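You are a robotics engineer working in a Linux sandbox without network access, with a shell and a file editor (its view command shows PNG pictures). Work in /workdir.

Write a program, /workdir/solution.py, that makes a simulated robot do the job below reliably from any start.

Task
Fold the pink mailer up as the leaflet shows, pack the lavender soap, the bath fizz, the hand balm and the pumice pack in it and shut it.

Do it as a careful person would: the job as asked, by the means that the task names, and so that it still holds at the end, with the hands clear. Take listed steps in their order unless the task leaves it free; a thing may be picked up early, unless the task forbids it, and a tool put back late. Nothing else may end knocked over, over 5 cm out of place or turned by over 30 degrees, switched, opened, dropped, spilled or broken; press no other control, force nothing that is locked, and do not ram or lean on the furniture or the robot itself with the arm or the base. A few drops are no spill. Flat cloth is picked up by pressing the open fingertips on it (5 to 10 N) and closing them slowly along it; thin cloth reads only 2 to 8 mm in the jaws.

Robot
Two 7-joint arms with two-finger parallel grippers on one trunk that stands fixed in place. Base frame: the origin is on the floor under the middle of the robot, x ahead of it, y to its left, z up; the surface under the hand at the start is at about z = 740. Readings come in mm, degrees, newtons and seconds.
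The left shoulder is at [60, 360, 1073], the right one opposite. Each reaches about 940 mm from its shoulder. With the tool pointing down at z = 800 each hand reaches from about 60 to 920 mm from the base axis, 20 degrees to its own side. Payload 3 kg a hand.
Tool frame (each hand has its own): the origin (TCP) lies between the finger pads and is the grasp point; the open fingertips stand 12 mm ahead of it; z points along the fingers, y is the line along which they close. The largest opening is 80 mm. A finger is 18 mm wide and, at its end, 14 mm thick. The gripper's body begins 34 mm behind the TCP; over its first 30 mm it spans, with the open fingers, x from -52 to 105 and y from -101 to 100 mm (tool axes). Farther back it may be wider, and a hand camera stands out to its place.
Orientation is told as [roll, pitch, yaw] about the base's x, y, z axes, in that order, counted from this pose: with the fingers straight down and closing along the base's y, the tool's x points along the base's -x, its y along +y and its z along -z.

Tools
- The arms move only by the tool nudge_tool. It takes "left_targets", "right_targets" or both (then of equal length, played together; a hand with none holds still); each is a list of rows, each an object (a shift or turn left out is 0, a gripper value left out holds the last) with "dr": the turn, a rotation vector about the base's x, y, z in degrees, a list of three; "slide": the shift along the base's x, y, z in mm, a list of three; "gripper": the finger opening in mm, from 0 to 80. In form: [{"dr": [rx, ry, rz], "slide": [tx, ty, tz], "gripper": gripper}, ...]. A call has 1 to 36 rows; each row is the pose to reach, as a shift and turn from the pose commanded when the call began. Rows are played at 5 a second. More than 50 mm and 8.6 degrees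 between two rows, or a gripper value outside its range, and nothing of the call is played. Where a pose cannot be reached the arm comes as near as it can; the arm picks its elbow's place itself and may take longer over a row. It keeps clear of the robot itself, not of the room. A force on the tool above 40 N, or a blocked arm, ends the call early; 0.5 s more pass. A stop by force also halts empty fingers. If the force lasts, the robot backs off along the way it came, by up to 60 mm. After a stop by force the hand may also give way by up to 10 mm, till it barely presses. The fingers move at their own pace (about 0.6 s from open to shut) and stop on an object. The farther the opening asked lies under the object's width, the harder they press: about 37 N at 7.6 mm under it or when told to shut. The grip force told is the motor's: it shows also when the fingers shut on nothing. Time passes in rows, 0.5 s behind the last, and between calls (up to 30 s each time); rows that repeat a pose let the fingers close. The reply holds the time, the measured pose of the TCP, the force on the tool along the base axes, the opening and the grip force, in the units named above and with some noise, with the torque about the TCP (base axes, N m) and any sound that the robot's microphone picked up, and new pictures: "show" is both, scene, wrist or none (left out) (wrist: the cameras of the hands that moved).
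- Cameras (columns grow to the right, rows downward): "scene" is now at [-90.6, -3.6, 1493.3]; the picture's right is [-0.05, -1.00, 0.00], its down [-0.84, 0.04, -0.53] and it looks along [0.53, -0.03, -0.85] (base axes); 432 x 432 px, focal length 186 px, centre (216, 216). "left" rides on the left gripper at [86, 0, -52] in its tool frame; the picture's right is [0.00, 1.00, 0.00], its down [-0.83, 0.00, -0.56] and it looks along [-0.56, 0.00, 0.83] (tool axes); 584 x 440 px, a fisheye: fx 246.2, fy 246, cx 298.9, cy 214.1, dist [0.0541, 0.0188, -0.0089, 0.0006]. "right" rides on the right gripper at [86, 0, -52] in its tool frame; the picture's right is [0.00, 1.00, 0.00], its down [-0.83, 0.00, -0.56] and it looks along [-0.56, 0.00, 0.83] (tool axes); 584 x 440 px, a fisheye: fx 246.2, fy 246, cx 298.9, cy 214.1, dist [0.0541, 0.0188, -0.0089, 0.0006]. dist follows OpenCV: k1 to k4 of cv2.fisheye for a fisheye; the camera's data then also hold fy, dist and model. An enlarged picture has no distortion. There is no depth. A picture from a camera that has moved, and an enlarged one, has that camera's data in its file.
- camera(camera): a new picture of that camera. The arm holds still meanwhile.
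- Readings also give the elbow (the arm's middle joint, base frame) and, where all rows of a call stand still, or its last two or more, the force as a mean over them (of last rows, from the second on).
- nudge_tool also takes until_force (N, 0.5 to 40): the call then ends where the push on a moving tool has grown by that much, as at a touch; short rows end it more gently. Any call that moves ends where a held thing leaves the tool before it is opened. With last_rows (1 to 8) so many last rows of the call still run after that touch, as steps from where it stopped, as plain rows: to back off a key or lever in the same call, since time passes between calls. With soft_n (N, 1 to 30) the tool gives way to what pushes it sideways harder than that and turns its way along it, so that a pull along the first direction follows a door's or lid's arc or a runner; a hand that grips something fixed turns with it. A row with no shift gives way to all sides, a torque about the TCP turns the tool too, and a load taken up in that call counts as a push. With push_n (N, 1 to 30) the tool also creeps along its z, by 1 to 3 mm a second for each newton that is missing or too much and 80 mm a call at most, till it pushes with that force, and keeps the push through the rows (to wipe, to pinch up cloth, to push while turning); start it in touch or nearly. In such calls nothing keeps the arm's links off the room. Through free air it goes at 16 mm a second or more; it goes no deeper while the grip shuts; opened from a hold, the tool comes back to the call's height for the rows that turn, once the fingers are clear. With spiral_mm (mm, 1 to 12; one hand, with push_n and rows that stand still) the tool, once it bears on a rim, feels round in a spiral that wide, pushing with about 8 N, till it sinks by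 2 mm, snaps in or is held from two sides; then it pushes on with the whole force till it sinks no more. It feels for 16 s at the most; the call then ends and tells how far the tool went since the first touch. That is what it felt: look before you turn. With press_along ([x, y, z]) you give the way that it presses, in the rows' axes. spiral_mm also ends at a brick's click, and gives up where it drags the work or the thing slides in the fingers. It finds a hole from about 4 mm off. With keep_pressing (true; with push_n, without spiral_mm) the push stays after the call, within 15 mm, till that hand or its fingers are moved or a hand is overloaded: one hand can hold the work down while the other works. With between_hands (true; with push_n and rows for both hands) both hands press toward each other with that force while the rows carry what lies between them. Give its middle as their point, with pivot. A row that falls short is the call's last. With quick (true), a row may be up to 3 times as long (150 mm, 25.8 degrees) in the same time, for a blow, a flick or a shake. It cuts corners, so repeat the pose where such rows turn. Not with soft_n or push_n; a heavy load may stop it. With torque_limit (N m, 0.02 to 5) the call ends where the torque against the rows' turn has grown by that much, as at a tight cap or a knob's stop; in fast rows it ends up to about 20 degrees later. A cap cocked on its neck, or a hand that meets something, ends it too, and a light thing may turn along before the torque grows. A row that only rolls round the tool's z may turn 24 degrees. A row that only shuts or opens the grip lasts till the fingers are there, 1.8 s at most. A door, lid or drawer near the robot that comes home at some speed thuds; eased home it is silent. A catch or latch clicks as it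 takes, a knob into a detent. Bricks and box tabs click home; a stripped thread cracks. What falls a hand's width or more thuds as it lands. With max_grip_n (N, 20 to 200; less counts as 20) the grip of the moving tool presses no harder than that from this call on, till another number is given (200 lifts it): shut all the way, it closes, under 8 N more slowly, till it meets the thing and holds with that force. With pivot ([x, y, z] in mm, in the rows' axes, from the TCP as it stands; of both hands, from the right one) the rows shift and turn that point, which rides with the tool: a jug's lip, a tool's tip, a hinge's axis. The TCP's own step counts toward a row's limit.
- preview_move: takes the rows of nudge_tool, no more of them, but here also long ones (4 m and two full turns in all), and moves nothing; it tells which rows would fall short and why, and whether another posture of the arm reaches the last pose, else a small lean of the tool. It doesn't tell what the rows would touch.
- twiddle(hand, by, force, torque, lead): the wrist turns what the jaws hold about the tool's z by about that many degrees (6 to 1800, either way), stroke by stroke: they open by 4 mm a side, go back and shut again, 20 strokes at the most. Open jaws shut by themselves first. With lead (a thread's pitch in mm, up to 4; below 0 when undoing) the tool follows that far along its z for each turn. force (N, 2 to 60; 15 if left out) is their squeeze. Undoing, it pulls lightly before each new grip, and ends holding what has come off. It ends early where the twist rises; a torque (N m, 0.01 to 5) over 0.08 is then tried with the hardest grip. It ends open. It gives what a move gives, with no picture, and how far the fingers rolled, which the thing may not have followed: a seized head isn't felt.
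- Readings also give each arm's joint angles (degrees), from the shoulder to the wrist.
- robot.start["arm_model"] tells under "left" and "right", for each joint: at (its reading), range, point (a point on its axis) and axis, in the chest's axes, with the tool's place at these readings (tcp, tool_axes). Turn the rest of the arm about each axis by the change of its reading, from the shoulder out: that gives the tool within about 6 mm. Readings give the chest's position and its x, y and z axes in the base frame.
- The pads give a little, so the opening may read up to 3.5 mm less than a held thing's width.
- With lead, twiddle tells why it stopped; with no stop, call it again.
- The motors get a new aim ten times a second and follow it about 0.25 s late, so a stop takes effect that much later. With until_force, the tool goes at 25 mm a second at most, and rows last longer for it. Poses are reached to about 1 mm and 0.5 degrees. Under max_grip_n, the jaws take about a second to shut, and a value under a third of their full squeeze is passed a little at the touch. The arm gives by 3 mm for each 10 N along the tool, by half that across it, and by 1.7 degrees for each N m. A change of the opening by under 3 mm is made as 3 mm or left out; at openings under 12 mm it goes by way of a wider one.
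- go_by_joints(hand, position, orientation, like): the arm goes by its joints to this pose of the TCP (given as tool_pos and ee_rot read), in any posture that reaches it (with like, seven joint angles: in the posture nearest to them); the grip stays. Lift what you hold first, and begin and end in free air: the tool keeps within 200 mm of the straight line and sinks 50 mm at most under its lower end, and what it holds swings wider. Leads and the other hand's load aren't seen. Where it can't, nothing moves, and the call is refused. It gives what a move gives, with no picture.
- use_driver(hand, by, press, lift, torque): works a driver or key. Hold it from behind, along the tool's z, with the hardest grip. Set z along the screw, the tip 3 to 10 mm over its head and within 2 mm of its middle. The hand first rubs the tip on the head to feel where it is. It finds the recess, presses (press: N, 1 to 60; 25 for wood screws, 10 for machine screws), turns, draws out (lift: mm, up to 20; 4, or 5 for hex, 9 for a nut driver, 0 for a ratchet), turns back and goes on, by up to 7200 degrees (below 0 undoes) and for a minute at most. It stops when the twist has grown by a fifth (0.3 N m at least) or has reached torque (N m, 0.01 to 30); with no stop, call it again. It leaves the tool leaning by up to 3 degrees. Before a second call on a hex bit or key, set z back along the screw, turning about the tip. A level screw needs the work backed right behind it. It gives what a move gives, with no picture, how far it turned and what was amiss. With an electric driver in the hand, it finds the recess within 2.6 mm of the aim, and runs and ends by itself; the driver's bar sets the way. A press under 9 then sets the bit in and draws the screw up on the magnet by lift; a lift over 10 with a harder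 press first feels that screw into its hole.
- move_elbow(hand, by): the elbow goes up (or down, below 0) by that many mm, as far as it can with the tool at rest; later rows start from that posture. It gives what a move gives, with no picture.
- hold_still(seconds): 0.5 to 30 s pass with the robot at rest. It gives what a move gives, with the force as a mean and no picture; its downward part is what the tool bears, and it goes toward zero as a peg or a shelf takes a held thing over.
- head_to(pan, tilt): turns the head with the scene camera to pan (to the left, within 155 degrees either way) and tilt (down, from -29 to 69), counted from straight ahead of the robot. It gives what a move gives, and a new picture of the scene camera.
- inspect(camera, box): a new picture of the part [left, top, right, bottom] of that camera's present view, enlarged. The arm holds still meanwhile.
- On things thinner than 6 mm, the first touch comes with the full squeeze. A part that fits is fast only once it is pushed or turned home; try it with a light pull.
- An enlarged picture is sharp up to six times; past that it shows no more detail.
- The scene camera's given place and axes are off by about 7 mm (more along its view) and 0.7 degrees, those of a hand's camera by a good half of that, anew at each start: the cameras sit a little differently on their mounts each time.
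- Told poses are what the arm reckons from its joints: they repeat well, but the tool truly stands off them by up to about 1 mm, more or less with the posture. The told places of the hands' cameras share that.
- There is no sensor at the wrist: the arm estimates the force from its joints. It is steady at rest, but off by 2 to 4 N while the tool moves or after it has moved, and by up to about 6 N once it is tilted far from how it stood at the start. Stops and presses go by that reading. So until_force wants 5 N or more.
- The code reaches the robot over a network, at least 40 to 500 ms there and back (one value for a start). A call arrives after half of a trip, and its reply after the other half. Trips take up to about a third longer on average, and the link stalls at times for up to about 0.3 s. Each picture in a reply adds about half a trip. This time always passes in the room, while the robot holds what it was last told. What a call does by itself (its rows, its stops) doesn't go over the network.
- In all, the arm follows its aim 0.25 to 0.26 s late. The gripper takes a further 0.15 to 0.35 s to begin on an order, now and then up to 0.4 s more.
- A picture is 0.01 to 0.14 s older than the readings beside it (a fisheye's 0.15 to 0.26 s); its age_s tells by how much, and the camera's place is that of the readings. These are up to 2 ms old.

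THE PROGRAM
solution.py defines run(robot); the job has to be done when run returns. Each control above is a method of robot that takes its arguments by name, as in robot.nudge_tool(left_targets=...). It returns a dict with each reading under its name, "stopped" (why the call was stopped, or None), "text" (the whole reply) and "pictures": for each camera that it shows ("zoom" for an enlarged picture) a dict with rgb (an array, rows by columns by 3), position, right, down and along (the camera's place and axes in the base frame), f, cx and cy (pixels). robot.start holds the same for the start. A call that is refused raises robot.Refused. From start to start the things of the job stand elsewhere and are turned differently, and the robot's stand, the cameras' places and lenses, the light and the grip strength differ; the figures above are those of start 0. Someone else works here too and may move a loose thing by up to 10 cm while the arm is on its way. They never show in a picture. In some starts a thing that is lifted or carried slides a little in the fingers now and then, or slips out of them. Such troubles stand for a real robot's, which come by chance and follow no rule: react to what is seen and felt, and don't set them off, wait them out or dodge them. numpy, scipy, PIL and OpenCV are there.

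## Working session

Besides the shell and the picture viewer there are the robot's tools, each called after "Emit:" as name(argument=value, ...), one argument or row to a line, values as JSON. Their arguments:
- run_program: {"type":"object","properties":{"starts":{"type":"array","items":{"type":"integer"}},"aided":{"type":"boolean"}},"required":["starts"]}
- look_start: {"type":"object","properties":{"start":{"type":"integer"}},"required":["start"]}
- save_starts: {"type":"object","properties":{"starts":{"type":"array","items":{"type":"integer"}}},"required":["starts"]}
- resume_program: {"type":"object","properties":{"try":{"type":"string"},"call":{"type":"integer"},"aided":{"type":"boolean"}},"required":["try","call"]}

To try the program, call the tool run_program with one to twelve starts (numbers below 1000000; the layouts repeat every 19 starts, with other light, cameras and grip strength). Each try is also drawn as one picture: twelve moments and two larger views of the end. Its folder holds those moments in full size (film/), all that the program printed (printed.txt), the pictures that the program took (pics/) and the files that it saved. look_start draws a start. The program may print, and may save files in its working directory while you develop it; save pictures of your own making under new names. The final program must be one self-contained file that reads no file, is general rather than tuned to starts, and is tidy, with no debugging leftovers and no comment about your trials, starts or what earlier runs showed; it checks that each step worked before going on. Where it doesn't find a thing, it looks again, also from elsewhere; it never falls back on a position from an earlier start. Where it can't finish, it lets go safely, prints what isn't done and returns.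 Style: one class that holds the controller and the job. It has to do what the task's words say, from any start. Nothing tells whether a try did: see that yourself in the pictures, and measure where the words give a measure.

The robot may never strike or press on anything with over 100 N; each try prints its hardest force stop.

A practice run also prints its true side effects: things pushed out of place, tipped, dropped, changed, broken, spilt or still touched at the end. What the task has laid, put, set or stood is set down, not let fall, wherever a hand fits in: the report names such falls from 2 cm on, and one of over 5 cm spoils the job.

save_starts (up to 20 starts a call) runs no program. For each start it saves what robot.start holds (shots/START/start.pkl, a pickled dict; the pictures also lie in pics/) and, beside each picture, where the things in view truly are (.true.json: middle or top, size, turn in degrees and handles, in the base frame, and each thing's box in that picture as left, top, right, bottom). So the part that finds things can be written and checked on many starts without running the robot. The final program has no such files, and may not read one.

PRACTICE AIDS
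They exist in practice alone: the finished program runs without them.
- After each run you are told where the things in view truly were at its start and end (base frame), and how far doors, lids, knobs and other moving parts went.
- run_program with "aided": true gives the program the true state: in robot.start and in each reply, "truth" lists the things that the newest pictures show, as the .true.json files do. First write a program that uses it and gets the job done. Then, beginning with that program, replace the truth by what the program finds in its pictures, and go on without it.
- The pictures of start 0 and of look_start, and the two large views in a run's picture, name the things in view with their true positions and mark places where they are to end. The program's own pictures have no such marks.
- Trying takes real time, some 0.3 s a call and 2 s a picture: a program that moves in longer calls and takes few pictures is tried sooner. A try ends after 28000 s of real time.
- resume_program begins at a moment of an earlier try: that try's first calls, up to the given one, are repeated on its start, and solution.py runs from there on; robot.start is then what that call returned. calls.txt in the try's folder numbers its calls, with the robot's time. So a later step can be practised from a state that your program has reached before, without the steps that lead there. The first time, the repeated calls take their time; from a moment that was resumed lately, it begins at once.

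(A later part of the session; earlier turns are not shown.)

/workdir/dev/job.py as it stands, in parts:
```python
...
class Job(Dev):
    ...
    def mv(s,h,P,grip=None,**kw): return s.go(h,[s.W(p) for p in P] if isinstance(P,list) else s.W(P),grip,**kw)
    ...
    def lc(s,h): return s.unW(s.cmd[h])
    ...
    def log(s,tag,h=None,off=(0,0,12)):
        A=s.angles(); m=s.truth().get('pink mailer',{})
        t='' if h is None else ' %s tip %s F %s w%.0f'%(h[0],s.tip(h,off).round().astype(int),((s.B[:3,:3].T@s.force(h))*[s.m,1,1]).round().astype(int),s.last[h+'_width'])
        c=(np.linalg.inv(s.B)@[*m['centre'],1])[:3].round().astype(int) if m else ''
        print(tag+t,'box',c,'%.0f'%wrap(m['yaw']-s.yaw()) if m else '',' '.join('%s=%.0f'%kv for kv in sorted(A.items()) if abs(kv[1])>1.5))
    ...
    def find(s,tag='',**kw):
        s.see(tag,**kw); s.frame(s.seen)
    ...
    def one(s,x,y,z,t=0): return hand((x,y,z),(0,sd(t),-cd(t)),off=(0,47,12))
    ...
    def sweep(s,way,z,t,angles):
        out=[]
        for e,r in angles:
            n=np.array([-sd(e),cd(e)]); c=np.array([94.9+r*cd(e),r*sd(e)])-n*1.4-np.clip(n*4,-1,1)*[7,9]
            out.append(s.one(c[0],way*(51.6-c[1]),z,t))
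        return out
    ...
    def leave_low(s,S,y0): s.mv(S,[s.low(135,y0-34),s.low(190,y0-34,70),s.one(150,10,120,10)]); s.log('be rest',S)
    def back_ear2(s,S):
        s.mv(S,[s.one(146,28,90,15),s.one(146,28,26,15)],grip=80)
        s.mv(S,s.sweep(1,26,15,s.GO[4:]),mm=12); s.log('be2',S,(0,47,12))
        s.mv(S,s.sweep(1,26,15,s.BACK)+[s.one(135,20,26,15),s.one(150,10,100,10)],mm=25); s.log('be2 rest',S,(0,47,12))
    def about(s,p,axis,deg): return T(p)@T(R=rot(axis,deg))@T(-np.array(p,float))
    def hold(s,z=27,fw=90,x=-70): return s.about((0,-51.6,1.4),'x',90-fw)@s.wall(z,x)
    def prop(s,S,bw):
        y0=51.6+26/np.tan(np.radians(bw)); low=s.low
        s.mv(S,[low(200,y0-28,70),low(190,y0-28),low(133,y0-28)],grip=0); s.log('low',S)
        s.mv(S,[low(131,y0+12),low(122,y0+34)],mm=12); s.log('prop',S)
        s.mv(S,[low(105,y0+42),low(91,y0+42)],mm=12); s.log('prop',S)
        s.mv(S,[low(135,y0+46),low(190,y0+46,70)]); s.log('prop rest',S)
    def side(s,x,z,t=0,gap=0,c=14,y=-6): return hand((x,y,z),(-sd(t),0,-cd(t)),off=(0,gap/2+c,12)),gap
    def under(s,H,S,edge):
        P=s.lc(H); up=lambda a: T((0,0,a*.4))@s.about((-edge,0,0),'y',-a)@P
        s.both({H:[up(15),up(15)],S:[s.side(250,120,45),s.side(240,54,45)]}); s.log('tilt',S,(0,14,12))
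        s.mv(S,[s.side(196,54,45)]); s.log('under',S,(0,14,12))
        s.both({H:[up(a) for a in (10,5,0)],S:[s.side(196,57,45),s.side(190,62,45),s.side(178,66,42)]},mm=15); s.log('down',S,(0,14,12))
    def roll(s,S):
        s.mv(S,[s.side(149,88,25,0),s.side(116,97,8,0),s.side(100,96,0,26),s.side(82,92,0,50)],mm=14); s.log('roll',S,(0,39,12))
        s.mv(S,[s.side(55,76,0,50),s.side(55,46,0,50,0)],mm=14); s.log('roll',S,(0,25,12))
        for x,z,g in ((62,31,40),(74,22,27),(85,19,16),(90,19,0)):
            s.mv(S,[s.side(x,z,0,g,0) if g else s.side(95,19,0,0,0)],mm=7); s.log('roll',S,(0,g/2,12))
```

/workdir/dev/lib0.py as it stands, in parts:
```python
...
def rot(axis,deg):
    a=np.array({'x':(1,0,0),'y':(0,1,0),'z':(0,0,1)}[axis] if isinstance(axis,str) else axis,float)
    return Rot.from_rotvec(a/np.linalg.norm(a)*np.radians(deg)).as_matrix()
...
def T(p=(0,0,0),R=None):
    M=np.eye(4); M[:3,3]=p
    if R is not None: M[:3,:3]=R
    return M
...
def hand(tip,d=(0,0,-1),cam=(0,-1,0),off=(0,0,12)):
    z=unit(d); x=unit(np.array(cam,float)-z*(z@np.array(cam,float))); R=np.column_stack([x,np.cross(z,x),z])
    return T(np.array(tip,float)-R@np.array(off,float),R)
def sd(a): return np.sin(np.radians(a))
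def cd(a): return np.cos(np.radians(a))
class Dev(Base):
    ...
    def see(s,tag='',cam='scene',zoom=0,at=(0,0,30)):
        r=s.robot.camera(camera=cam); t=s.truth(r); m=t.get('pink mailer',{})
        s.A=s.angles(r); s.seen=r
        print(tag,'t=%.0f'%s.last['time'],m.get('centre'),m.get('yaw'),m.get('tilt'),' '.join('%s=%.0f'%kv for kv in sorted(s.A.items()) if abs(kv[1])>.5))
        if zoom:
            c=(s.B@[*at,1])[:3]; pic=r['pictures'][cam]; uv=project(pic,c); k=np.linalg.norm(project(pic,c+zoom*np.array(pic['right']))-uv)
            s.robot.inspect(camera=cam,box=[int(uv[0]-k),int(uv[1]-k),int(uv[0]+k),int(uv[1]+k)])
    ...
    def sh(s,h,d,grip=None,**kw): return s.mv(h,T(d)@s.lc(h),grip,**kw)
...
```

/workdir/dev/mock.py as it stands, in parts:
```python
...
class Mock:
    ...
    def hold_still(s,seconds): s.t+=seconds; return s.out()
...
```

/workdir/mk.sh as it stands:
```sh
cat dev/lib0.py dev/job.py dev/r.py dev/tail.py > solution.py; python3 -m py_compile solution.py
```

View /workdir/pics/leaf.png

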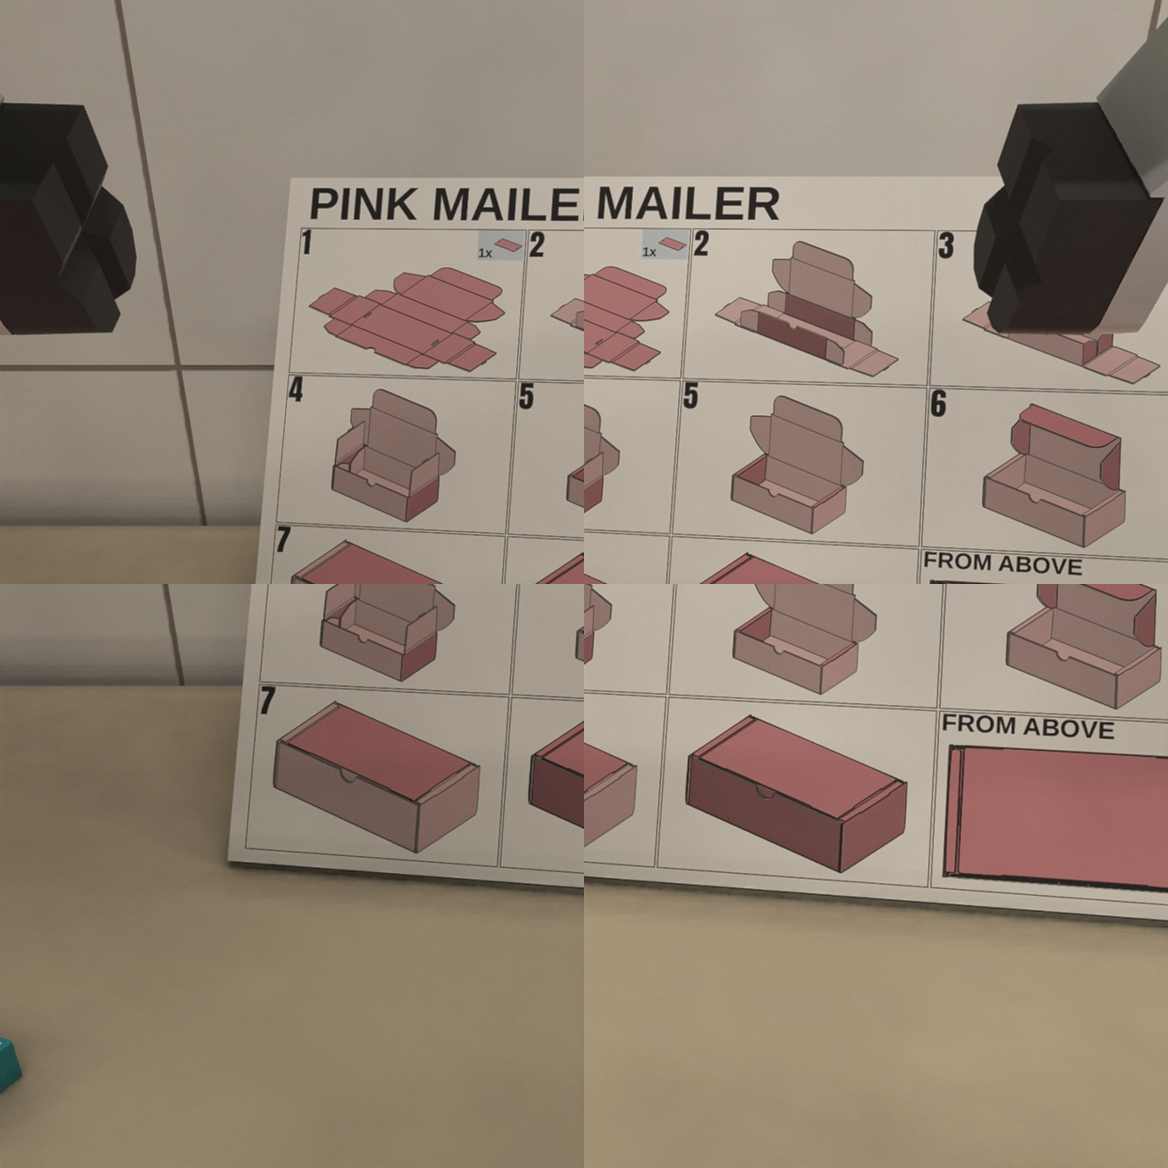

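```bash
cd /workdir; ls runs | tail -30; for r in 037 038 039 040 041 042 043 044 045; do echo == $r; cat runs/${r}_start11/printed.txt | cut -c1-260; done
```

```text
019_start11
020_start11
021_start11
022_start11
023_start11
024_start11
025_start11
026_start11
027_start11
028_start11
029_start11
030_start11
031_start11
032_start11
033_start11
034_start11
035_start11
036_start11
037_start11
038_start11
039_start0
039_start1
039_start2
039_start3
040_start11
041_start11
042_start11
043_start11
044_start11
045_start11
== 037
walls t=174 [471.0, 1.0, 742.0] -89.0 0 bw=83 fw=90 lfe=-1 rbe=114 rfe=87
under r tip [200  -3  58] F [6 3 1] w0 box [ -5 -13  68] -3 fw=61 rbe=59 rfe=87 riw=12 row=3 rwt=12
down r tip [178  -5  67] F [4 0 2] w0 box [-1  0  1] 0 fw=90 rbe=59 rfe=87 riw=10 row=30 rwt=11
 t=183 [471.0, 2.0, 741.0] -89.0 0 fw=90 lbe=-1 lfe=-1 rbe=59 rfe=87 riw=11 row=30 rwt=12
roll r tip [149  -4  88] F [1 0 2] w20 box [-1  0  1] 0 fw=90 rbe=68 rfe=87 riw=10 row=52 rwt=11
roll r tip [116  -4  97] F [ 2  2 -2] w60 box [0 0 1] 0 fw=90 rbe=82 rfe=88 riw=8 row=75 rwt=8
roll r tip [82 -4 91] F [4 2 1] w79 box [ 0 -1  2] -1 fw=90 rbe=90 rfe=90 riw=12 row=90 rwt=18
roll r tip [55 -4 76] F [3 1 2] w79 box [-1 -1  1] 0 fw=90 rbe=93 rfe=90 riw=16 row=90 rwt=56
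 t=190 [470.0, 2.0, 741.0] -89.0 0 fw=90 lfe=-1 rbe=94 rfe=90 riw=16 row=90 rwt=56
roll r tip [54 -5 61] F [-2  0  3] w69 box [ 0 -1  1] 0 fw=90 rbe=97 rfe=90 riw=23 row=90 rwt=70
roll r tip [55 -4 49] F [2 0 3] w56 box [ 0 -1  1] 0 bw=64 fw=90 rbe=94 rfe=89 riw=42 row=89 rwt=70
roll r tip [58 -4 39] F [1 2 4] w45 box [ 0 -1  1] -1 bw=64 fw=90 rbe=90 rfe=89 riw=58 row=88 rwt=68
roll r tip [65 -5 29] F [1 1 4] w36 box [ 0 -1  1] -1 bw=64 fw=90 rbe=92 rfe=90 riw=80 row=90 rwt=62
  note: stopped in row 2 (right hand): the held thing left the tool; the commanded pose is now the measured one
 left [417.9, 69.8, 779.0] [0.1, -0.2, -89.7] err [-0.4 -0.7  0. ] F [1.3, -1.9, 1.3] w 3.0
 right [466.2, -87.5, 774.4] [0.2, -0.1, 0.5] err [0. 0. 0.] F [-0.1, 3.3, 1.5] w 26.1
[14.6, 23.7, 19.6, 142.2, -27.2, 16.8, -30.9] [-1.5, 30.1, 29.7, 135.3, -39.7, 22.6, 61.6]
ABORT short
== 038
walls t=174 [471.0, 1.0, 742.0] -89.0 0 bw=83 fw=90 lfe=-1 rbe=114 rfe=87
held r tip [93 24 27] F [1 0 1] w0 box [0 0 2] 0 bw=83 fw=90 rbe=114 rfe=87
rest t=178 [470.0, 0.0, 742.0] -90.0 0 fw=90 lbe=-1 lfe=-1 rbe=61 rfe=87
rest+10 t=189 [470.0, 0.0, 742.0] -90.0 0 fw=90 lbe=-1 lfe=-1 rbe=61 rfe=87
held r tip [92 23 26] F [ 1  1 -1] w0 box [0 0 2] 0 bw=73 fw=90 rbe=111 rfe=87
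rest t=205 [470.0, 0.0, 742.0] -90.0 0 fw=90 lbe=-1 lfe=-1 rbe=64 rfe=87
rest+10 t=216 [470.0, 0.0, 742.0] -90.0 0 fw=90 lbe=-1 lfe=-1 rbe=64 rfe=87
held r tip [93 23 26] F [2 1 1] w0 box [ 0 -1  2] 0 bw=71 fw=90 rbe=110 rfe=87
rest t=252 [470.0, 0.0, 742.0] -90.0 0 fw=90 lbe=-1 lfe=-1 rbe=64 rfe=87
rest+10 t=263 [470.0, 0.0, 742.0] -90.0 0 fw=90 lbe=-1 lfe=-1 rbe=64 rfe=87
held r tip [92 23 26] F [ 2 -1 -1] w0 box [0 0 2] 0 bw=70 fw=90 rbe=110 rfe=87
rest t=329 [470.0, 0.0, 742.0] -90.0 0 fw=90 lbe=-1 lfe=-1 rbe=64 rfe=87
rest+10 t=341 [470.0, 0.0, 742.0] -90.0 0 fw=90 lbe=-1 lfe=-1 rbe=64 rfe=87
held r tip [92 23 26] F [2 0 0] w0 box [0 0 2] 0 bw=68 fw=90 rbe=110 rfe=87
rest t=469 [470.0, 0.0, 742.0] -90.0 0 fw=90 lbe=-1 lfe=-1 rbe=64 rfe=87
rest+10 t=480 [470.0, 0.0, 742.0] -90.0 0 fw=90 lbe=-1 lfe=-1 rbe=64 rfe=87
== 039
== 040
walls t=174 [471.0, 1.0, 742.0] -89.0 0 bw=83 fw=90 lfe=-1 rbe=114 rfe=87
Traceback (most recent call last):
  File "solution.py", line 269, in run
    try: _run(robot)
         ~~~~^^^^^^^
  File "solution.py", line 265, in run
    b.leave_low('right',58); b.clamp('left','right'); b.see(zoom=110,at=(90,0,40)); b.see(cam='right')
    ~~~~~~~~~~~^^^^^^^^^^^^
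  File "solution.py", line 236, in leave_low
    def leave_low(s,S,y0): s.mv(S,[s.low(135,y0-34),s.low(190,y0-34,70),s.one(150,10,120,10)],deg=8.5); s.log('be rest',S)
                           ~~~~^^^^^^^^^^^^^^^^^^^^^^^^^^^^^^^^^^^^^^^^^^^^^^^^^^^^^^^^^^^^^^^^^^^^^^^
  File "solution.py", line 127, in mv
    def mv(s,h,P,grip=None,**kw): return s.go(h,[s.W(p) for p in P] if isinstance(P,list) else s.W(P),grip,**kw)
                                         ~~~~^^^^^^^^^^^^^^^^^^^^^^^^^^^^^^^^^^^^^^^^^^^^^^^^^^^^^^^^^^^^^^^^^^^
  File "solution.py", line 61, in go
    return s.play({h:P if isinstance(P,list) else [P]},{h:grip} if grip is not None else None,**kw)
           ~~~~~~^^^^^^^^^^^^^^^^^^^^^^^^^^^^^^^^^^^^^^^^^^^^^^^^^^^^^^^^^^^^^^^^^^^^^^^^^^^^^^^^^^
  File "solution.py", line 51, in play
    s.last=s.robot.nudge_tool(**args,**kw)
           ~~~~~~~~~~~~~~~~~~^^^^^^^^^^^^^
Refused: row 5 steps farther than a row can; nothing moved
== 041
walls t=174 [471.0, 1.0, 742.0] -89.0 0 bw=83 fw=90 lfe=-1 rbe=114 rfe=87
be rest r tip [197  10 120] F [-1  0  0] w0 box [0 0 2] 0 bw=75 fw=90
over r tip [105  17  26] F [0 1 0] w64 box [1 0 2] 0 fw=93 rbe=59 rfe=87
near r tip [95  5 27] F [0 0 0] w20 box [1 0 2] 0 fw=93 rbe=81 rfe=87
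nip r tip [95  5 27] F [ 2  0 -1] w3 box [1 1 2] 0 fw=93 rbe=92 rfe=92
down r tip [95  6 27] F [ 3  1 12] w3 box [1 1 1] 0 fw=93 rbe=92 rfe=92
down r tip [95  5 26] F [ 5  4 23] w3 box [1 1 1] 0 fw=93 rbe=92 rfe=92
down r tip [94  5 23] F [ 7  1 26] w3 box [1 1 1] 0 bw=77 fw=93 rbe=92 rfe=92
down r tip [94  5 23] F [ 5  3 33] w3 box [1 1 1] 0 bw=77 fw=93 rbe=92 rfe=92
held r tip [95  2 23] F [2 5 0] w3 box [ 1 -1  2] -1 bw=77 fw=93 rbe=93 rfe=92
 t=192 [469.0, -1.0, 742.0] -91.0 0 bw=77 fw=93 lfe=-1 rbe=93 rfe=92
 t=192 [469.0, -1.0, 742.0] -91.0 0 bw=77 fw=93 lfe=-1 rbe=93 rfe=93
end t=197 [468.0, 0.0, 742.0] -91.0 0 bw=77 fw=93 lfe=-1 rbe=92 rfe=92
== 042
walls t=174 [471.0, 1.0, 742.0] -89.0 0 bw=83 fw=90 lfe=-1 rbe=114 rfe=87
be rest r tip [197   9 120] F [0 0 0] w0 box [0 0 2] 0 bw=75 fw=90
near r tip [82 11 36] F [2 2 0] w22 box [1 1 2] 0 bw=72 fw=93 rbe=97 rfe=87
down r tip [84  4 23] F [-8  8 19] w11 box [ 2 -2  1] -2 bw=72 fw=93 rbe=105 rfe=88
nip r tip [88  4 23] F [ 3  5 22] w3 box [ 3 -2  1] -2 bw=72 fw=93 rbe=103 rfe=87
held r tip [94  3 23] F [ 0  5 22] w3 box [ 3 -2  1] -2 bw=72 fw=93 rbe=96 rfe=81
 t=188 [468.0, -3.0, 741.0] -92.0 0 bw=72 fw=93 lfe=-1 rbe=96 rfe=81
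end t=192 [467.0, -3.0, 742.0] -92.0 0 bw=72 fw=93 lfe=-1 rbe=95 rfe=80
fe l tip [ 60 -31  21] F [4 0 0] w80 box [ 6 -8  2] 3 bw=78 lfe=148 rbe=96 rfe=88
fe rest l tip [149 -25  98] F [ 0 -1  1] w80 box [  6 -11   2] 5 bw=80 fw=80 rbe=97 rfe=87
low l tip [133  80  25] F [-1  0  2] w0 box [  6 -10   2] 5 bw=80 fw=80 rbe=97 rfe=87
be l tip [92 19 25] F [ 2 -1  2] w0 box [ 18 -25   4] 15 bw=80 fw=79 lbe=12 llw=-6 rbe=108 rfe=100 row=2
be rest l tip [197  10 118] F [0 1 2] w0 box [ 16 -23   4] 14 bw=80 fw=79 rbe=106 rfe=98
  note: stopped in row 7 (right hand): the held thing left the tool; the commanded pose is now the measured one
be2 l tip [99 13 25] F [-1  0  1] w80 box [61 -6  1] 14 bw=76 fw=79 lbe=7 rbe=70 rfe=87
be2 rest l tip [150  10 100] F [-1  0  0] w80 box [89 -2  2] 12 bw=74 fw=79 lbe=8 lfe=66 lid=-9 rbe=69 rfe=87
ears t=224 [468.0, -89.0, 742.0] -78.0 0 bw=74 fw=79 lbe=8 lfe=66 lid=-9 rbe=69 rfe=87
== 043
walls t=197 [468.0, 0.0, 742.0] -91.0 0 bw=77 fw=93 lfe=-1 rbe=92 rfe=92
fe l tip [ 60 -30  22] F [2 0 2] w80 box [ 6 23  1] -14 bw=76 fw=92 rbe=97 rfe=92
fe rest l tip [150 -25  99] F [0 1 1] w80 box [ 7 26  2] -16 bw=76 fw=92 lid=-9 rbe=98 rfe=92
low l tip [133  86  26] F [-1 -1  1] w0 box [ 6 19  1] -12 rbe=99 rfe=94
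be l tip [92 24 27] F [2 0 5] w0 box [ 9 15  1] -9 fw=93 lfe=11 rbe=102 rfe=98
be rest l tip [197  10 120] F [0 0 1] w0 box [ 7 12  1] -7 bw=76 fw=92 rbe=100 rfe=98
be2 l tip [61 31 26] F [2 2 1] w80 box [ 6 10  1] -6 fw=92 rbe=99 rfe=97
be2 rest l tip [149   9 100] F [-1 -1  1] w80 box [ 6 10  2] -6 bw=76 fw=92 rbe=99 rfe=97
ears t=228 [478.0, -6.0, 742.0] -97.0 0 bw=76 fw=92 rbe=99 rfe=97
under l tip [199  -4  58] F [2 1 2] w0 box [ -1 -12  97] 7 bw=74 fw=91 low=2 lwt=2 rbe=95 rfe=95
down l tip [179  -4  66] F [ 2 -1  0] w0 box [ -7 -12  15] 7 fw=93 liw=13 low=3 lwt=45 rbe=90 rfe=91 row=7
roll l tip [117  -4  96] F [-1  1  2] w0 box [ -5 -12   2] 7 rbe=90 rfe=90
roll l tip [100  -4  96] F [-1 -1  0] w26 box [ -6 -13   2] 7 fw=93 rbe=90 rfe=90
roll l tip [81 -3 92] F [0 0 3] w50 box [ -6 -13   2] 7 fw=93 rbe=90 rfe=90
roll l tip [57  0 79] F [9 3 6] w50 box [ -5 -14   2] 7 fw=93 rbe=88 rfe=88
roll l tip [57  4 52] F [ 7 12 11] w50 box [ -5 -17   1] 8 bw=74 rbe=88 rfe=88
[]
roll l tip [61  5 40] F [ 3 13 14] w42 box [ -6 -18   1] 8 bw=74 rbe=88 rfe=88
[]
roll l tip [67  4 33] F [ 1 13 15] w33 box [ -7 -18   1] 7 bw=73 lwt=37 rbe=88 rfe=88
[]
roll l tip [75  4 29] F [-2 14 15] w24 box [ -8 -17   1] 7 bw=73 lwt=37 rbe=89 rfe=88
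[]
roll l tip [83  4 26] F [-3 13 12] w16 box [ -8 -17   1] 6 bw=72 llw=-2 lwt=36 rbe=89 rfe=89
[]
roll l tip [92  3 25] F [-4 14 11] w0 box [ -8 -17   2] 6 bw=72 llw=-2 lwt=36 rbe=90 rfe=89
[]
 t=254 [462.0, 4.0, 742.0] -91.0 0 bw=72 lbe=-1 llw=-2 lwt=36 rbe=90 rfe=89 row=1 rwt=1
 t=254 [462.0, 4.0, 742.0] -91.0 0 bw=72 lbe=-1 llw=-2 lwt=36 rbe=90 rfe=89 row=1 rwt=1
push l tip [93  3 23] F [-2 12 14] w0 box [ -8 -17   2] 6 bw=72 llw=-4 lwt=36 rbe=90 rfe=89
time: 256.3
left_tool_pos: [492.5, 86.5, 774.7]
left_ee_rot: [-1.8, 0.1, -4.5]
left_wrist_force: [12.0, -3.8, 14.4]
left_wrist_torque: [-0.64, 0.59, 1.17]
left_width: 0.0
left_gripper_force: 20.8
left_joint angles: [12.8, 28.7, 16.3, 133.1, -18.4, 19.6, 40.0]
left_elbow: [270.0, 288.1, 1312.0]
right_tool_pos: [463.2, -91.8, 773.4]
right_ee_rot: [-1.7, -11.0, 2.9]
right_wrist_force: [-11.5, 3.4, -3.8]
right_wrist_torque: [-0.59, -0.76, 1.22]
right_width: 3.0
right_gripper_force: 26.3
right_joint angles: [3.8, 28.4, 23.2, 136.6, -67.4, 17.6, 85.7]
right_elbow: [274.1, -312.9, 1315.0]
left joints allow a turn about the tool's z of: [280.0, -130.0]
chest position: [0.1, -0.0, 1073.1]
chest axes: [[1.0, 0.0, 0.0002], [0.0, 1.0, 0.0], [-0.0002, 0.0, 1.0]]
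head pan, tilt: [-3.2, 54.2]
end t=259 [465.0, 1.0, 742.0] -90.0 1 bw=71 fw=92 lbe=-1 llw=-2 rbe=89 rfe=89 riw=1 row=1 rwt=1
== 044
walls t=200 [470.0, 0.0, 742.0] -90.0 0 bw=64 fw=90 lfe=-1 rbe=89 rfe=89 riw=103 row=89 rwt=55
roll r tip [77 -4 22] F [-3  0  3] w24 box [-1  0  1] -0 bw=64 fw=90 rbe=89 rfe=89 riw=106 row=89 rwt=54
2.5 None
roll r tip [84 -4 20] F [-5 -2  5] w19 box [1 0 1] -0 bw=64 fw=90 rbe=89 rfe=89 riw=113 row=89 rwt=53
10.5 None
roll r tip [93 -4 20] F [-6 -1  1] w16 box [1 0 2] -0 bw=64 fw=90 rbe=89 rfe=90 riw=115 row=90 rwt=53
17.6 None
 t=205 [470.0, -1.0, 742.0] -90.0 0 bw=64 fw=90 lfe=-1 rbe=89 rfe=90 riw=115 row=90 rwt=54
push r tip [93 -4 19] F [-4 -1 11] w16 box [1 0 1] -0 bw=64 fw=90 rbe=89 rfe=90 riw=115 row=90 rwt=54
push r tip [94 -4 19] F [-1 -4 20] w16 box [1 0 1] -0 bw=65 fw=90 rbe=89 rfe=90 riw=115 row=90 rwt=54
time: 208.1
left_tool_pos: [418.0, 68.9, 779.0]
left_ee_rot: [0.2, -0.3, -89.8]
left_wrist_force: [1.4, -6.1, -0.4]
left_wrist_torque: [0.01, -0.05, -0.04]
left_width: 3.0
left_gripper_force: 25.8
left_joint angles: [14.7, 23.8, 19.5, 142.0, -27.3, 16.8, -30.8]
left_elbow: [245.0, 283.1, 1331.1]
right_tool_pos: [466.7, -93.3, 771.2]
right_ee_rot: [0.7, -0.4, 0.4]
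right_wrist_force: [-3.8, 1.3, 19.7]
right_wrist_torque: [0.38, 0.04, 0.01]
right_width: 15.9
right_gripper_force: 15.2
right_joint angles: [-1.5, 30.2, 28.6, 135.9, -40.4, 21.1, 61.7]
right_elbow: [283.1, -325.9, 1309.9]
right joints allow a turn about the tool's z of: [110.0, -290.0]
chest position: [0.0, -0.0, 1073.1]
chest axes: [[1.0, 0.0, 0.0003], [0.0, 1.0, 0.0], [-0.0003, 0.0, 1.0]]
head pan, tilt: [-3.2, 54.2]
open r tip [91 -4 20] F [-2  1  3] w31 box [ 0 -1  1] -0 bw=65 fw=90 rbe=89 rfe=89 riw=110 row=89 rwt=50
end t=212 [470.0, 1.0, 742.0] -89.0 0 fw=90 lbe=-1 lfe=-1 low=1 rbe=83 rfe=88 riw=75 row=77 rwt=41
 t=212 [470.0, 1.0, 742.0] -89.0 0 fw=90 lfe=-1 low=1 rbe=83 rfe=88 riw=75 row=77 rwt=41
== 045
walls t=174 [471.0, 1.0, 742.0] -89.0 0 bw=83 fw=90 lfe=-1 rbe=114 rfe=87
be rest r tip [197  10 120] F [-1  0  0] w0 box [0 0 2] 0 bw=75 fw=90
took r tip [-62 -52  27] F [-1  0  1] w3 box [ 0 -1  2] 0 bw=74 fw=90 rbe=59 rfe=87
low l tip [133  30  25] F [-1 -1  2] w0 box [0 0 2] 0 fw=86 rbe=59 rfe=87
prop l tip [121  92  25] F [-1 -4  3] w0 box [4 8 5] -6 fw=85 lbe=-15 low=-2 rbe=59 rfe=87 row=2
prop l tip [ 90 101  25] F [-1  0  3] w0 box [1 1 2] -1 bw=16 fw=86 lid=-9 rfe=87
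prop rest l tip [189 104  69] F [-2  0  1] w0 box [0 0 2] 0 bw=32 fw=86 lbe=-2 rbe=58 rfe=87
prop t=200 [470.0, 0.0, 742.0] -90.0 0 bw=32 fw=86 lbe=-2 rbe=58 rfe=87 row=1
took l tip [-70 -52  26] F [ 0 -1  1] w3 box [0 0 2] 0 fw=90 lbe=-2 rbe=58 rfe=87
tau 0 t=213 [470.0, -1.0, 742.0] -90.0 0 bw=34 fw=92 lbe=-2 lfe=-1 rbe=58 rfe=87 row=1
 left [420.5, 69.3, 778.2] [-3.0, -0.2, -90.2] err [ 0.1 -0.7 -0.7] F [-0.4, -0.9, 2.5] w 3.0
 right [417.8, -91.6, 868.3] [-0.1, -0.4, 89.8] err [-0.6  0.4 -0.7] F [1.3, 0.9, -0.1] w 30.0
tau 4 t=215 [470.0, -1.0, 745.0] -90.0 4 bw=34 fw=93 lbe=-2 lfe=-1 rfe=87 row=1
 left [423.9, 69.1, 784.8] [-7.3, -0.1, -90.4] err [ 0.6 -0.9 -1.1] F [-0.2, 1.5, 1.2] w 3.0
 right [417.9, -91.6, 868.3] [-0.1, -0.4, 89.8] err [-0.5  0.4 -0.7] F [1.3, 0.8, -0.1] w 30.0
tau 8 t=217 [472.0, 0.0, 749.0] -90.0 8 bw=34 fw=93 lbe=-2 lfe=-1 rfe=87 row=1
 left [428.0, 69.9, 791.2] [-11.1, -0.2, -90.5] err [ 1.2 -0.1 -1.5] F [-0.9, 0.3, 1.9] w 3.0
 right [417.9, -91.6, 868.2] [-0.1, -0.4, 89.8] err [-0.5  0.4 -0.8] F [1.4, -0.2, -1.1] w 30.0
end t=217 [472.0, 0.0, 749.0] -90.0 8 bw=34 fw=93 lbe=-2 lfe=-1 rfe=87 row=1cat: runs/039_start11/printed.txt: No such file or directory
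```

```bash
cd /workdir; for r in 030 035 036 037 038 040 041 042 043 044 045; do d=runs/${r}_start11; echo $r $(stat -c %y $d/printed.txt | cut -c12-19) $(wc -l < $d/calls.txt) $(tail -1 $d/calls.txt | cut -c1-80); done; ls runs/045_start11; head -70 runs/045_start11/calls.txt | cut -c1-100 | awk 'NR%4==0'; python3 - <<E
import json
t=json.load(open('shots/11/pics/000_scene.true.json'))
for x in (t if isinstance(t,list) else t['things']):
    if any(k in x['name'] for k in ('tuck','soap','balm','leaflet')) or x['name']=='pink mailer' or 'inner' in x['name']: print(x)
E
```

```text
030 09:01:39 45 45 110.6 s inspect
035 09:31:15 55 55 138.7 s inspect
036 09:43:34 72 72 193.5 s inspect
037 09:54:59 82 82 199.9 s nudge_tool
038 10:44:59 99 99 480.7 s camera
040 11:01:19 66 66 174.3 s camera
041 11:08:56 83 83 197.8 s inspect
042 11:17:05 87 87 224.7 s inspect
043 11:39:29 114 114 259.9 s inspect
044 11:50:39 94 94 213.9 s camera
045 12:05:17 89 89 218.8 s inspect
calls.txt
film
film.png
pics
printed.txt
solution.py
4 9.3 s nudge_tool
8 22.2 s nudge_tool
12 30.5 s nudge_tool
16 38.8 s nudge_tool
20 46.2 s nudge_tool
24 59.0 s camera
28 67.7 s nudge_tool
32 82.5 s nudge_tool
36 96.3 s nudge_tool
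40 106.9 s nudge_tool
44 118.6 s nudge_tool
48 126.2 s nudge_tool
52 133.7 s nudge_tool
56 143.7 s nudge_tool
60 153.5 s nudge_tool
64 170.8 s nudge_tool
68 182.9 s nudge_tool
{'name': 'pink mailer', 'centre': [482.0, -4.0, 741.0], 'size': [196.0, 103.0, 3.0], 'yaw': -88.0, 'tilt': 0, 'foot_top_z': [740.0, 743.0], 'box': [190, 204, 229, 222]}
{'name': 'lavender soap', 'centre': [384.0, 219.0, 749.0], 'size': [70.0, 44.0, 18.0], 'yaw': 143.0, 'tilt': 0, 'foot_top_z': [740.0, 758.0], 'box': [154, 222, 171, 238]}
{'name': 'hand balm', 'centre': [430.0, -338.0, 749.0], 'size': [72.0, 30.0, 18.0], 'yaw': -157.0, 'tilt': 0, 'foot_top_z': [740.0, 758.0], 'box': [268, 210, 282, 224]}
{'name': 'pink mailer right inner wall', 'centre': [488.0, -195.0, 741.0], 'handles': [[489.0, -216.0, 741.0]], 'moves': 'turns', 'axis': [-1.0, -0.03, 0.0], 'pivot': [487.0, -167.0, 741.0], 'now': -0.0, 'shut_open': [90.0, 0.0], 'box': [238, 203, 252, 218]}
{'name': 'pink mailer left inner wall', 'centre': [476.0, 187.0, 741.0], 'handles': [[476.0, 208.0, 741.0]], 'moves': 'turns', 'axis': [1.0, 0.03, 0.0], 'pivot': [477.0, 159.0, 741.0], 'now': -0.0, 'shut_open': [90.0, 0.0], 'box': [165, 207, 177, 223]}
```

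```bash
cd /workdir; for r in 030 035 036; do echo == $r; ls runs/${r}_start11; tail -12 runs/${r}_start11/solution.py 2>/dev/null; cat runs/${r}_start11/printed.txt | cut -c1-200; done
```

```text
== 030
calls.txt
film
film.png
pics
printed.txt
solution.py
        s.mv(F,[Q(a,47-(a-125)*.2) for a in (130,135)]); s.log('135',F)
        s.sh(F,(0,0,-25),until_force=20,mm=2); s.log('pressed',F)
        s.sh(F,(0,0,-4)); s.log('pressed',F)
def run(robot):
    b=Job(robot); b.find('parked')
    b.drag(T((455,-70,740))); b.play({h:[b.rest(h)] for h in OTHER}); b.find('dragged')
    if abs(b.yaw())>25: return
    b.front('right','left'); b.see('end',zoom=200)
_run=run
def run(robot):
    try: _run(robot)
    except RuntimeError as e: print('ABORT',e)
parked t=39 [482.0, -4.0, 741.0] -88.0 0 
 left [321.8, 49.3, 753.3] [-0.2, -0.1, 0.1] err [-0.3  0.7  0.3] F [0.4, -1.5, 0.4] w 0.0
 right [586.4, 48.9, 753.7] [-0.2, -0.2, -0.1] err [-1.5  0.3  0.7] F [0.2, -2.7, 1.1] w 0.0
dragged t=59 [456.0, -67.0, 742.0] -1.0 0 
0 r tip [ -30 -108    0] F [ 1 -9  2] w0 box [0 1 2] 0 
28 r tip [-29 -90  71] F [  0 -10   2] w0 box [ 1  6 21] 0 bw=22 fw=9 low=2
in r tip [-30 -79  60] F [ 0 -3 -1] w0 box [ 1  7 22] 0 bw=23 fw=6 low=2
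58 r tip [-30 -25 122] F [-1 -2  0] w0 box [ 0 25 44] 0 bw=56 fw=5 low=2
18 r tip [-31 -82  52] F [-2 12 36] w0 box [ 1  5 21] 0 bw=22 low=3
unheld r tip [-31 -82  50] F [-3 10 28] w0 box [ 1  6 21] 0 bw=22
reheld l tip [-9 12  9] F [-1 -2 24] w80 box [1 1 4] 0 bw=17 fw=41
100 r tip [-30 -49  47] F [-1 -3 -4] w0 box [0 1 2] 0 bw=13 fw=94
rest r tip [ -31 -125   52] F [0 1 1] w0 box [0 1 1] 0 bw=13 fw=46
125 r tip [-29 -33  36] F [ 3 -4  0] w0 box [0 0 1] 0 bw=13 fw=125
135 r tip [-30 -27  29] F [2 0 1] w0 box [ 1 31 17] -2 bw=17 fw=65
pressed r tip [-30 -27   6] F [1 3 5] w0 box [ 2 38 11] -3 bw=17 fw=65
pressed r tip [-29 -27   5] F [ 1  5 11] w0 box [ 1 39 11] -3 bw=17 fw=65
end t=110 [464.0, 23.0, 751.0] -6.0 10 bw=17 fw=65
== 035
calls.txt
film
film.png
pics
printed.txt
solution.py
        s.sh(K,(0,0,-25),until_force=14,mm=2); s.log('pressed',K)
        s.sh(K,(0,0,-9),mm=3); s.log('pressed',K); s.see('',zoom=150)
        s.mv(K,[A(a) for a in range(140,69,-10)]+[Q(130,70,47),Q(200,120,30)]); s.log('released',F); s.frame()
        Q=lambda a,r=47: xface(-28,-51.6-r*cd(a)-1.4*sd(a),1.4+r*sd(a)-1.4*cd(a),38)
        s.mv(F,[Q(a) for a in range(140,69,-10)]+[xface(-28,-110,100,20)]); s.log('released',F)
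def run(robot):
    b=Job(robot); b.find('dragged')
    b.front('right','left'); b.back('right','left'); b.play({h:[b.rest(h)] for h in OTHER}); b.see('end',zoom=200)
_run=run
def run(robot):
    try: _run(robot)
    except RuntimeError as e: print('ABORT',e)
dragged t=59 [456.0, -67.0, 742.0] -1.0 0 
0 r tip [ -28 -107    1] F [ 0 -9  1] w0 box [0 2 2] 0 
58 r tip [-28 -25 122] F [ 0 -2  1] w0 box [ 1 26 44] 0 bw=55 fw=6 low=3 row=3
off r tip [ -28 -150   70] F [ 0  1 -1] w0 box [ 1  6 19] 0 bw=20 fw=2 low=3 row=3
under r tip [-28 -88  23] F [ 1  0 -1] w0 box [ 0  0 21] -0 bw=22 fw=2 low=3
55 r tip [-28 -30 103] F [ 0 -1 -2] w0 box [ 0 19 45] -0 bw=56 fw=3 low=3
20 r tip [-28 -81  41] F [ 0 -2  2] w0 box [ 0  1 24] -0 bw=26 fw=2 low=3
unheld r tip [-28 -80  41] F [1 0 1] w0 box [ 0  3 24] -0 bw=25 fw=2
reheld l tip [-9  4  7] F [-2 -4 19] w80 box [0 0 2] -0 bw=14 fw=47
139 r tip [-27 -24  30] F [ 0 -5  2] w0 box [0 0 1] 0 bw=14 fw=136 lfe=-3 rfe=-3
pressed r tip [-27 -22  30] F [1 0 6] w0 box [0 2 1] 0 bw=14 fw=137 lfe=-6 rfe=-6
pressed r tip [-28 -23  25] F [-1  1 13] w0 box [0 2 1] 0 bw=14 fw=141 lfe=-13 rfe=-13
free r tip [-27 -22  24] F [ 1  0 12] w0 box [0 2 1] 0 bw=17 fw=142 lfe=-12 rfe=-12
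under l tip [-14 244  45] F [ 0 -2  4] w17 box [0 0 1] 0 bw=19 fw=142 lfe=-12 rfe=-12
up l tip [-14 126 179] F [0 0 1] w0 box [0 0 1] 0 bw=63 fw=142 lfe=-13 lid=9 rfe=-13 tf=2
72 l tip [-13  72  51] F [-1  4 10] w0 box [0 0 1] 0 bw=76 fw=142 lfe=-13 lid=3
120 l tip [-14  34  47] F [2 0 5] w0 box [0 0 1] 0 bw=118 fw=142 lfe=-13
139 l tip [-14  24  39] F [0 4 9] w0 box [0 0 1] 0 bw=131 fw=142 lfe=-13 lid=-12
pressed l tip [-12  23  36] F [0 3 8] w0 box [1 0 1] 0 bw=134 fw=140 lfe=-10 lid=-17
pressed l tip [-13  21  32] F [ 0  1 21] w0 box [1 0 1] 0 bw=138 fw=140 lbe=-3 lfe=-9 lid=-24 rbe=-3
 t=126 [458.0, -56.0, 741.0] -1.0 0 bw=138 fw=140 lbe=-4 lfe=-9 lid=-24 rbe=-4 tf=1
released r tip [-27 -25  26] F [0 0 5] w0 box [0 2 1] 0 bw=75 fw=138 lfe=-6 lid=-9 rfe=-6
released r tip [ -28 -117   99] F [-1  1 -2] w0 box [ 1 19  1] -1 bw=74 fw=85 lid=-9
end t=138 [459.0, -35.0, 741.0] -2.0 0 bw=74 fw=85 lbe=-1 lfe=-1 lid=-9 rfe=-1 tf=1
== 036
calls.txt
film
film.png
pics
printed.txt
solution.py
        s.mv(S,[one(146,y0-22,100,15),one(146,y0-22,26,15)],grip=80)
        s.mv(S,P[:4],mm=10); s.log('be 90',S,(0,47,12))
        s.mv(S,P[4:],mm=6); s.log('be 166',S,(0,47,12))
        s.mv(S,path(1,y0,26,15,back)+[one(135,20,26,15),one(170,0,130)],mm=12); s.log('be rest',S,(0,47,12))
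def run(robot):
    b=Job(robot); b.find('walls')
    b.take('left'); b.carry('left',T((470,0,740),rot('z',-90)))
    b.ears('right',74); b.see('end',zoom=200)
_run=run
def run(robot):
    try: _run(robot)
    except RuntimeError as e: print('ABORT',e)
walls t=138 [459.0, -35.0, 741.0] -2.0 0 bw=74 fw=85 lbe=-1 lfe=-1 lid=-9 rfe=-1 tf=1
took l tip [-70 -56  28] F [-1 -1  0] w3 box [ 0 -4  2] -0 bw=72 fw=90 lid=-9
carried l tip [-70 -52  28] F [0 0 5] w3 box [0 0 2] 0 bw=71 fw=90 lid=-9
fe 90 r tip [103 -15  22] F [1 1 0] w80 box [-1  1  1] 1 fw=90 rfe=112
fe 166 r tip [ 60 -31  22] F [-1  0  0] w80 box [0 0 1] 0 fw=90 rfe=167
fe rest r tip [150 -25 120] F [2 0 0] w80 box [0 0 1] 0 bw=70 fw=90 rfe=87
low r tip [132  87  26] F [-2  0  1] w0 box [0 0 2] 0 fw=90
be 100 r tip [91 25 27] F [1 0 1] w0 box [-1  1  2] 1 bw=84 fw=90 rbe=115 rfe=87
be rest r tip [247  10 140] F [1 1 0] w0 box [0 0 1] 0 bw=75 fw=90 lid=-9
be 90 r tip [103  23  26] F [0 0 2] w80 box [0 0 1] 1 fw=90 rbe=100 rfe=87
be 166 r tip [60 39 25] F [1 2 0] w80 box [-1  1  2] 1 fw=90 rbe=158 rfe=87
be rest r tip [169  -1 130] F [0 0 0] w80 box [0 0 2] 0 bw=56 fw=90 rbe=68
end t=193 [470.0, 0.0, 742.0] -90.0 0 bw=56 fw=90 lbe=-1 lfe=-1 rbe=68
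```

```bash
cd /workdir; python3 - <<'E'
s=open('dev/job.py').read()
a=s.index('    def back_ear2'); b=s.index('    def about')
s=s[:a]+'''    def back_ear2(s,S,dwell=5):
        z,t=16,8; off=(0,47,12)
        s.mv(S,[s.one(146,14,90,t),s.one(146,14,z,t)],grip=80)
        s.mv(S,s.sweep(1,z,t,[(60,36),(75,36),(90,36),(105,37),(120,39),(132,40),(143,40)]),mm=12); s.log('be2',S,off)
        s.last=s.robot.hold_still(seconds=dwell); s.see('dwelt')
        s.mv(S,s.sweep(1,z,t,[(e,38) for e in (125,105,85,70)])+[s.one(135,14,z,t),s.one(150,10,100,t)],mm=25); s.log('be2 rest',S,off)
'''+s[b:]
a=s.index('    def prop'); b=s.index('    def side')
s=s[:a]+s[b:]
open('dev/job.py','w').write(s)
E
cat > dev/r.py <<'E'
def run(robot):
    b=Job(robot); b.find('walls'); b.B=T((470,0,740),rot('z',-90)); L,R='left','right'
    b.leave_low(R,58); b.back_ear2(R); b.see('ears')
    b.under(L,R,143); b.roll(R); print(b.last['text'][-300:]); b.see('pinched',zoom=110,at=(90,0,40))
    w=b.last['right_width']
    if w>12:
        b.mv(R,b.side(84,19,0,28,0)); b.log('loose',R)
        b.mv(L,b.lc(L),grip=40); b.sh(L,(-20,0,110))
        P=lambda x,y,z: hand((x,y,z),(cd(20),0,-sd(20)),cam=(0,0,1))
        b.mv(L,[P(-200,40,170),P(-190,115,125),P(-105,115,120)],grip=0); b.see('behind')
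        for y in (80,60,40):
            b.mv(L,P(-105,y,120),mm=10); b.see('pushed %d'%y)
        b.mv(R,[b.side(85,19,0,16,0),b.side(95,19,0,0,0)],mm=5); b.log('again',R); print(b.last['text'][-300:]); b.see('pinched')
        b.mv(L,[P(-105,115,120),P(-200,115,150)])
    b.mv(R,b.side(95,19,0,30,0)); b.see('open',zoom=110,at=(90,0,40))
E
sh mk.sh; python3 dev/mock.py
```

```text
mock ok: 22 calls, 38 s
```

Emit:
resume_program(
  try="036_start11",
  call=65,
  aided=true,
)

```text
start 11: the program ran to its end; ended at 237 s after 36 calls; force stops 0; side effects: gift box right side is still touched; gift box right inner is still touched; picture: runs/046_start11/film.png
truly, at the start (base frame, mm): pink mailer middle [482.0, -4.0, 741.0], turned -88.0 degrees; lavender soap middle [384.0, 219.0, 749.0], turned 143.0 degrees; pink mailer inside top [486.0, -4.0, 743.0], turned -88.0 degrees; bath fizz middle [403.0, 371.0, 749.0], turned -88.0 degrees; hand balm middle [430.0, -338.0, 749.0], turned -157.0 degrees; pumice pack middle [571.0, -418.0, 749.0], turned -167.0 degrees; pink mailer right inner wall middle [488.0, -195.0, 741.0], turned to -0.0 degrees (shut 90.0, open 0.0); pink mailer right wall top middle [487.0, -164.0, 741.0], turned to -0.0 degrees (shut 90.0, open 0.0); pink mailer right outer wall middle [486.0, -132.0, 741.0], turned to -0.0 degrees (shut 90.0, open 0.0); pink mailer left inner wall middle [476.0, 187.0, 741.0], turned to -0.0 degrees (shut 90.0, open 0.0); pink mailer left wall top middle [477.0, 156.0, 741.0], turned to -0.0 degrees (shut 90.0, open 0.0); pink mailer right back ear middle [565.0, -119.0, 741.0], turned to 0.0 degrees (shut 90.0, open 0.0); pink mailer right front ear middle [407.0, -124.0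, 741.0], turned to -0.0 degrees (shut 90.0, open 0.0); pink mailer left back ear middle [558.0, 116.0, 741.0], turned to 0.0 degrees (shut 90.0, open 0.0); pink mailer left outer wall middle [478.0, 123.0, 741.0], turned to -0.0 degrees (shut 90.0, open 0.0); pink mailer left lid wing middle [639.0, 109.0, 741.0], turned to 0.0 degrees (shut 90.0, open 0.0)
truly, at the end (base frame, mm): pink mailer middle [470.0, -23.0, 741.0], turned -90.0 degrees; lavender soap middle [479.0, 470.0, 749.0], turned -180.0 degrees; pink mailer inside top [474.0, -23.0, 743.0], turned -90.0 degrees; bath fizz middle [569.0, 470.0, 749.0], turned 0.0 degrees; hand balm middle [481.0, -470.0, 749.0], turned 180.0 degrees; pumice pack middle [571.0, -418.0, 749.0], turned -167.0 degrees; pink mailer right inner wall middle [470.0, -105.0, 779.0], turned to 107.5 degrees (shut 90.0, open 0.0); pink mailer right outer wall middle [470.0, -122.0, 771.0], turned to 88.9 degrees (shut 90.0, open 0.0); pink mailer right front ear middle [439.0, -118.0, 771.0], turned to 89.3 degrees (shut 90.0, open 0.0); pink mailer right wall top middle [470.0, -120.0, 802.0], turned to 47.4 degrees (shut 90.0, open 0.0); pink mailer right back ear middle [514.0, -118.0, 776.0], turned to 88.9 degrees (shut 90.0, open 0.0); pink mailer front wall middle [416.0, -23.0, 770.0], turned to 85.1 degrees (shut 90.0, open 0.0); pink mailer back wall middle [535.0, -23.0, 767.0], turned to 62.8 degrees (shut 90.0, open 0.0); pink mailer left lid wing middle [572.0, 85.0, 837.0], turned to 0.2 degrees (shut 90.0, open 0.0); pink mailer lid middle [572.0, -23.0, 837.0], turned to -1.5 degrees (shut 90.0, open 0.0); pink mailer left back ear middle [534.0, 94.0, 766.0], turned to -0.8 degrees (shut 90.0, open 0.0)
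truly, parts that move: pink mailer right inner wall turns from 90 (shut) to 0 (open) degrees: -0 at the start, -0 to 115.5 on the way, 107.5 at the end; pink mailer right wall top turns from 90 (shut) to 0 (open) degrees: -0 at the start, -0 to 67.4 on the way, 47.4 at the end; pink mailer right outer wall turns from 90 (shut) to 0 (open) degrees: -0 at the start, -0 to 90.5 on the way, 88.9 at the end; pink mailer left inner wall turns from 90 (shut) to 0 (open) degrees: -0 at the start, -0 to 5.7 on the way, 5.6 at the end; pink mailer left wall top turns from 90 (shut) to 0 (open) degrees: -0 at the start, -0 to 6.5 on the way, 1.1 at the end; pink mailer right back ear turns from 90 (shut) to 0 (open) degrees: 0 at the start, 0 to 114.6 on the way, 88.9 at the end; pink mailer right front ear turns from 90 (shut) to 0 (open) degrees: -0 at the start, -0 to 90.3 on the way, 89.3 at the end; pink mailer left back ear turns from 90 (shut) to 0 (open) degrees: 0 at the start, -1.1 to 0 on the way, -0.8 at the end
ilt r tip [240  -7  53] F [ 1 -1  2] w17 box [-5  0 42] 0 bw=61 fw=88 liw=6 low=3 lwt=6
under r tip [195  -7  53] F [-1 -2  1] w0 box [-5  0 42] 0 bw=61 fw=88 liw=6 low=3 lwt=6
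down r tip [178  -7  66] F [0 1 1] w0 box [0 1 2] 0 fw=90 rbe=48 rfe=83 riw=10 row=31 rwt=11
roll r tip [82 -6 92] F [4 3 0] w50 box [-1  0  2] 0 fw=90 rbe=90 rfe=90 riw=12 row=90 rwt=18
roll r tip [55 -7 46] F [0 0 4] w50 box [0 0 1] 0 bw=61 fw=90 rbe=95 rfe=90 riw=47 row=90 rwt=67
roll r tip [62 -7 32] F [-1  2  2] w40 box [0 0 1] 0 bw=61 fw=90 rbe=90 rfe=89 riw=72 row=88 rwt=64
roll r tip [74 -6 23] F [1 0 4] w27 box [0 0 1] 0 bw=62 fw=90 rbe=89 rfe=89 riw=97 row=88 rwt=59
  note: stopped in row 1 (right hand): the held thing left the tool; the commanded pose is now the measured one
roll r tip [84 -7 20] F [1 1 2] w20 box [1 0 2] 0 bw=62 fw=90 rbe=89 rfe=89 riw=108 row=89 rwt=56
roll r tip [94 -6 20] F [-1 -2  4] w17 box [2 0 1] 0 bw=62 fw=90 rbe=89 rfe=89 riw=114 row=90 rwt=54
oint angles: [2.1, 28.9, 25.7, 136.6, -36.8, 20.4, 59.8]
right_elbow: [276.0, -316.0, 1313.9]
right joints allow a turn about the tool's z of: [110.0, -290.0]
chest position: [0.2, 0.1, 1073.1]
chest axes: [[1.0, 0.0, 0.0001], [0.0, 1.0, -0.0001], [-0.0001, 0.0001, 1.0]]
head pan, tilt: [-3.2, 54.2]
pinched t=209 [470.0, -2.0, 742.0] -90.0 0 bw=62 fw=90 lfe=-1 low=1 lwt=1 rbe=89 rfe=89 riw=114 row=90 rwt=54
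loose r tip [95 -6 20] F [-6  1  2] w29 box [3 0 2] 0 bw=62 fw=90 rbe=89 rfe=89 riw=111 row=89 rwt=51
behind t=223 [474.0, -15.0, 742.0] -93.0 0 bw=62 fw=85 lbe=-1 llw=6 rbe=91 rfe=90 riw=107 row=90 rwt=48
pushed 80 t=226 [472.0, -16.0, 742.0] -92.0 1 bw=62 fw=85 lbe=-1 llw=15 rbe=91 rfe=90 riw=107 row=90 rwt=48
pushed 60 t=227 [477.0, -11.0, 741.0] -95.0 0 bw=62 fw=85 lbe=-1 rbe=89 rfe=89 riw=110 row=89 rwt=48
pushed 40 t=229 [477.0, -11.0, 742.0] -94.0 0 bw=62 fw=85 lbe=-1 lfe=-1 rbe=89 rfe=89 riw=109 row=89 rwt=48
again r tip [94 -6 20] F [-2  2  0] w20 box [4 0 2] 0 bw=62 fw=85 rbe=89 rfe=89 riw=115 row=90 rwt=49
 15.9
right_joint angles: [2.2, 28.9, 25.7, 136.5, -36.2, 20.9, 59.7]
right_elbow: [276.0, -316.0, 1314.0]
right joints allow a turn about the tool's z of: [130.0, -290.0]
chest position: [0.3, -0.0, 1073.1]
chest axes: [[1.0, 0.0, 0.0], [0.0, 1.0, 0.0], [0.0, 0.0, 1.0]]
head pan, tilt: [-3.2, 54.2]
pinched t=232 [470.0, -4.0, 742.0] -90.0 0 bw=62 fw=85 lbe=-1 rbe=89 rfe=89 riw=115 row=90 rwt=50
open t=236 [470.0, -23.0, 741.0] -90.0 0 bw=63 fw=85 lid=-2 rbe=89 rfe=89 riw=108 row=89 rwt=47
```

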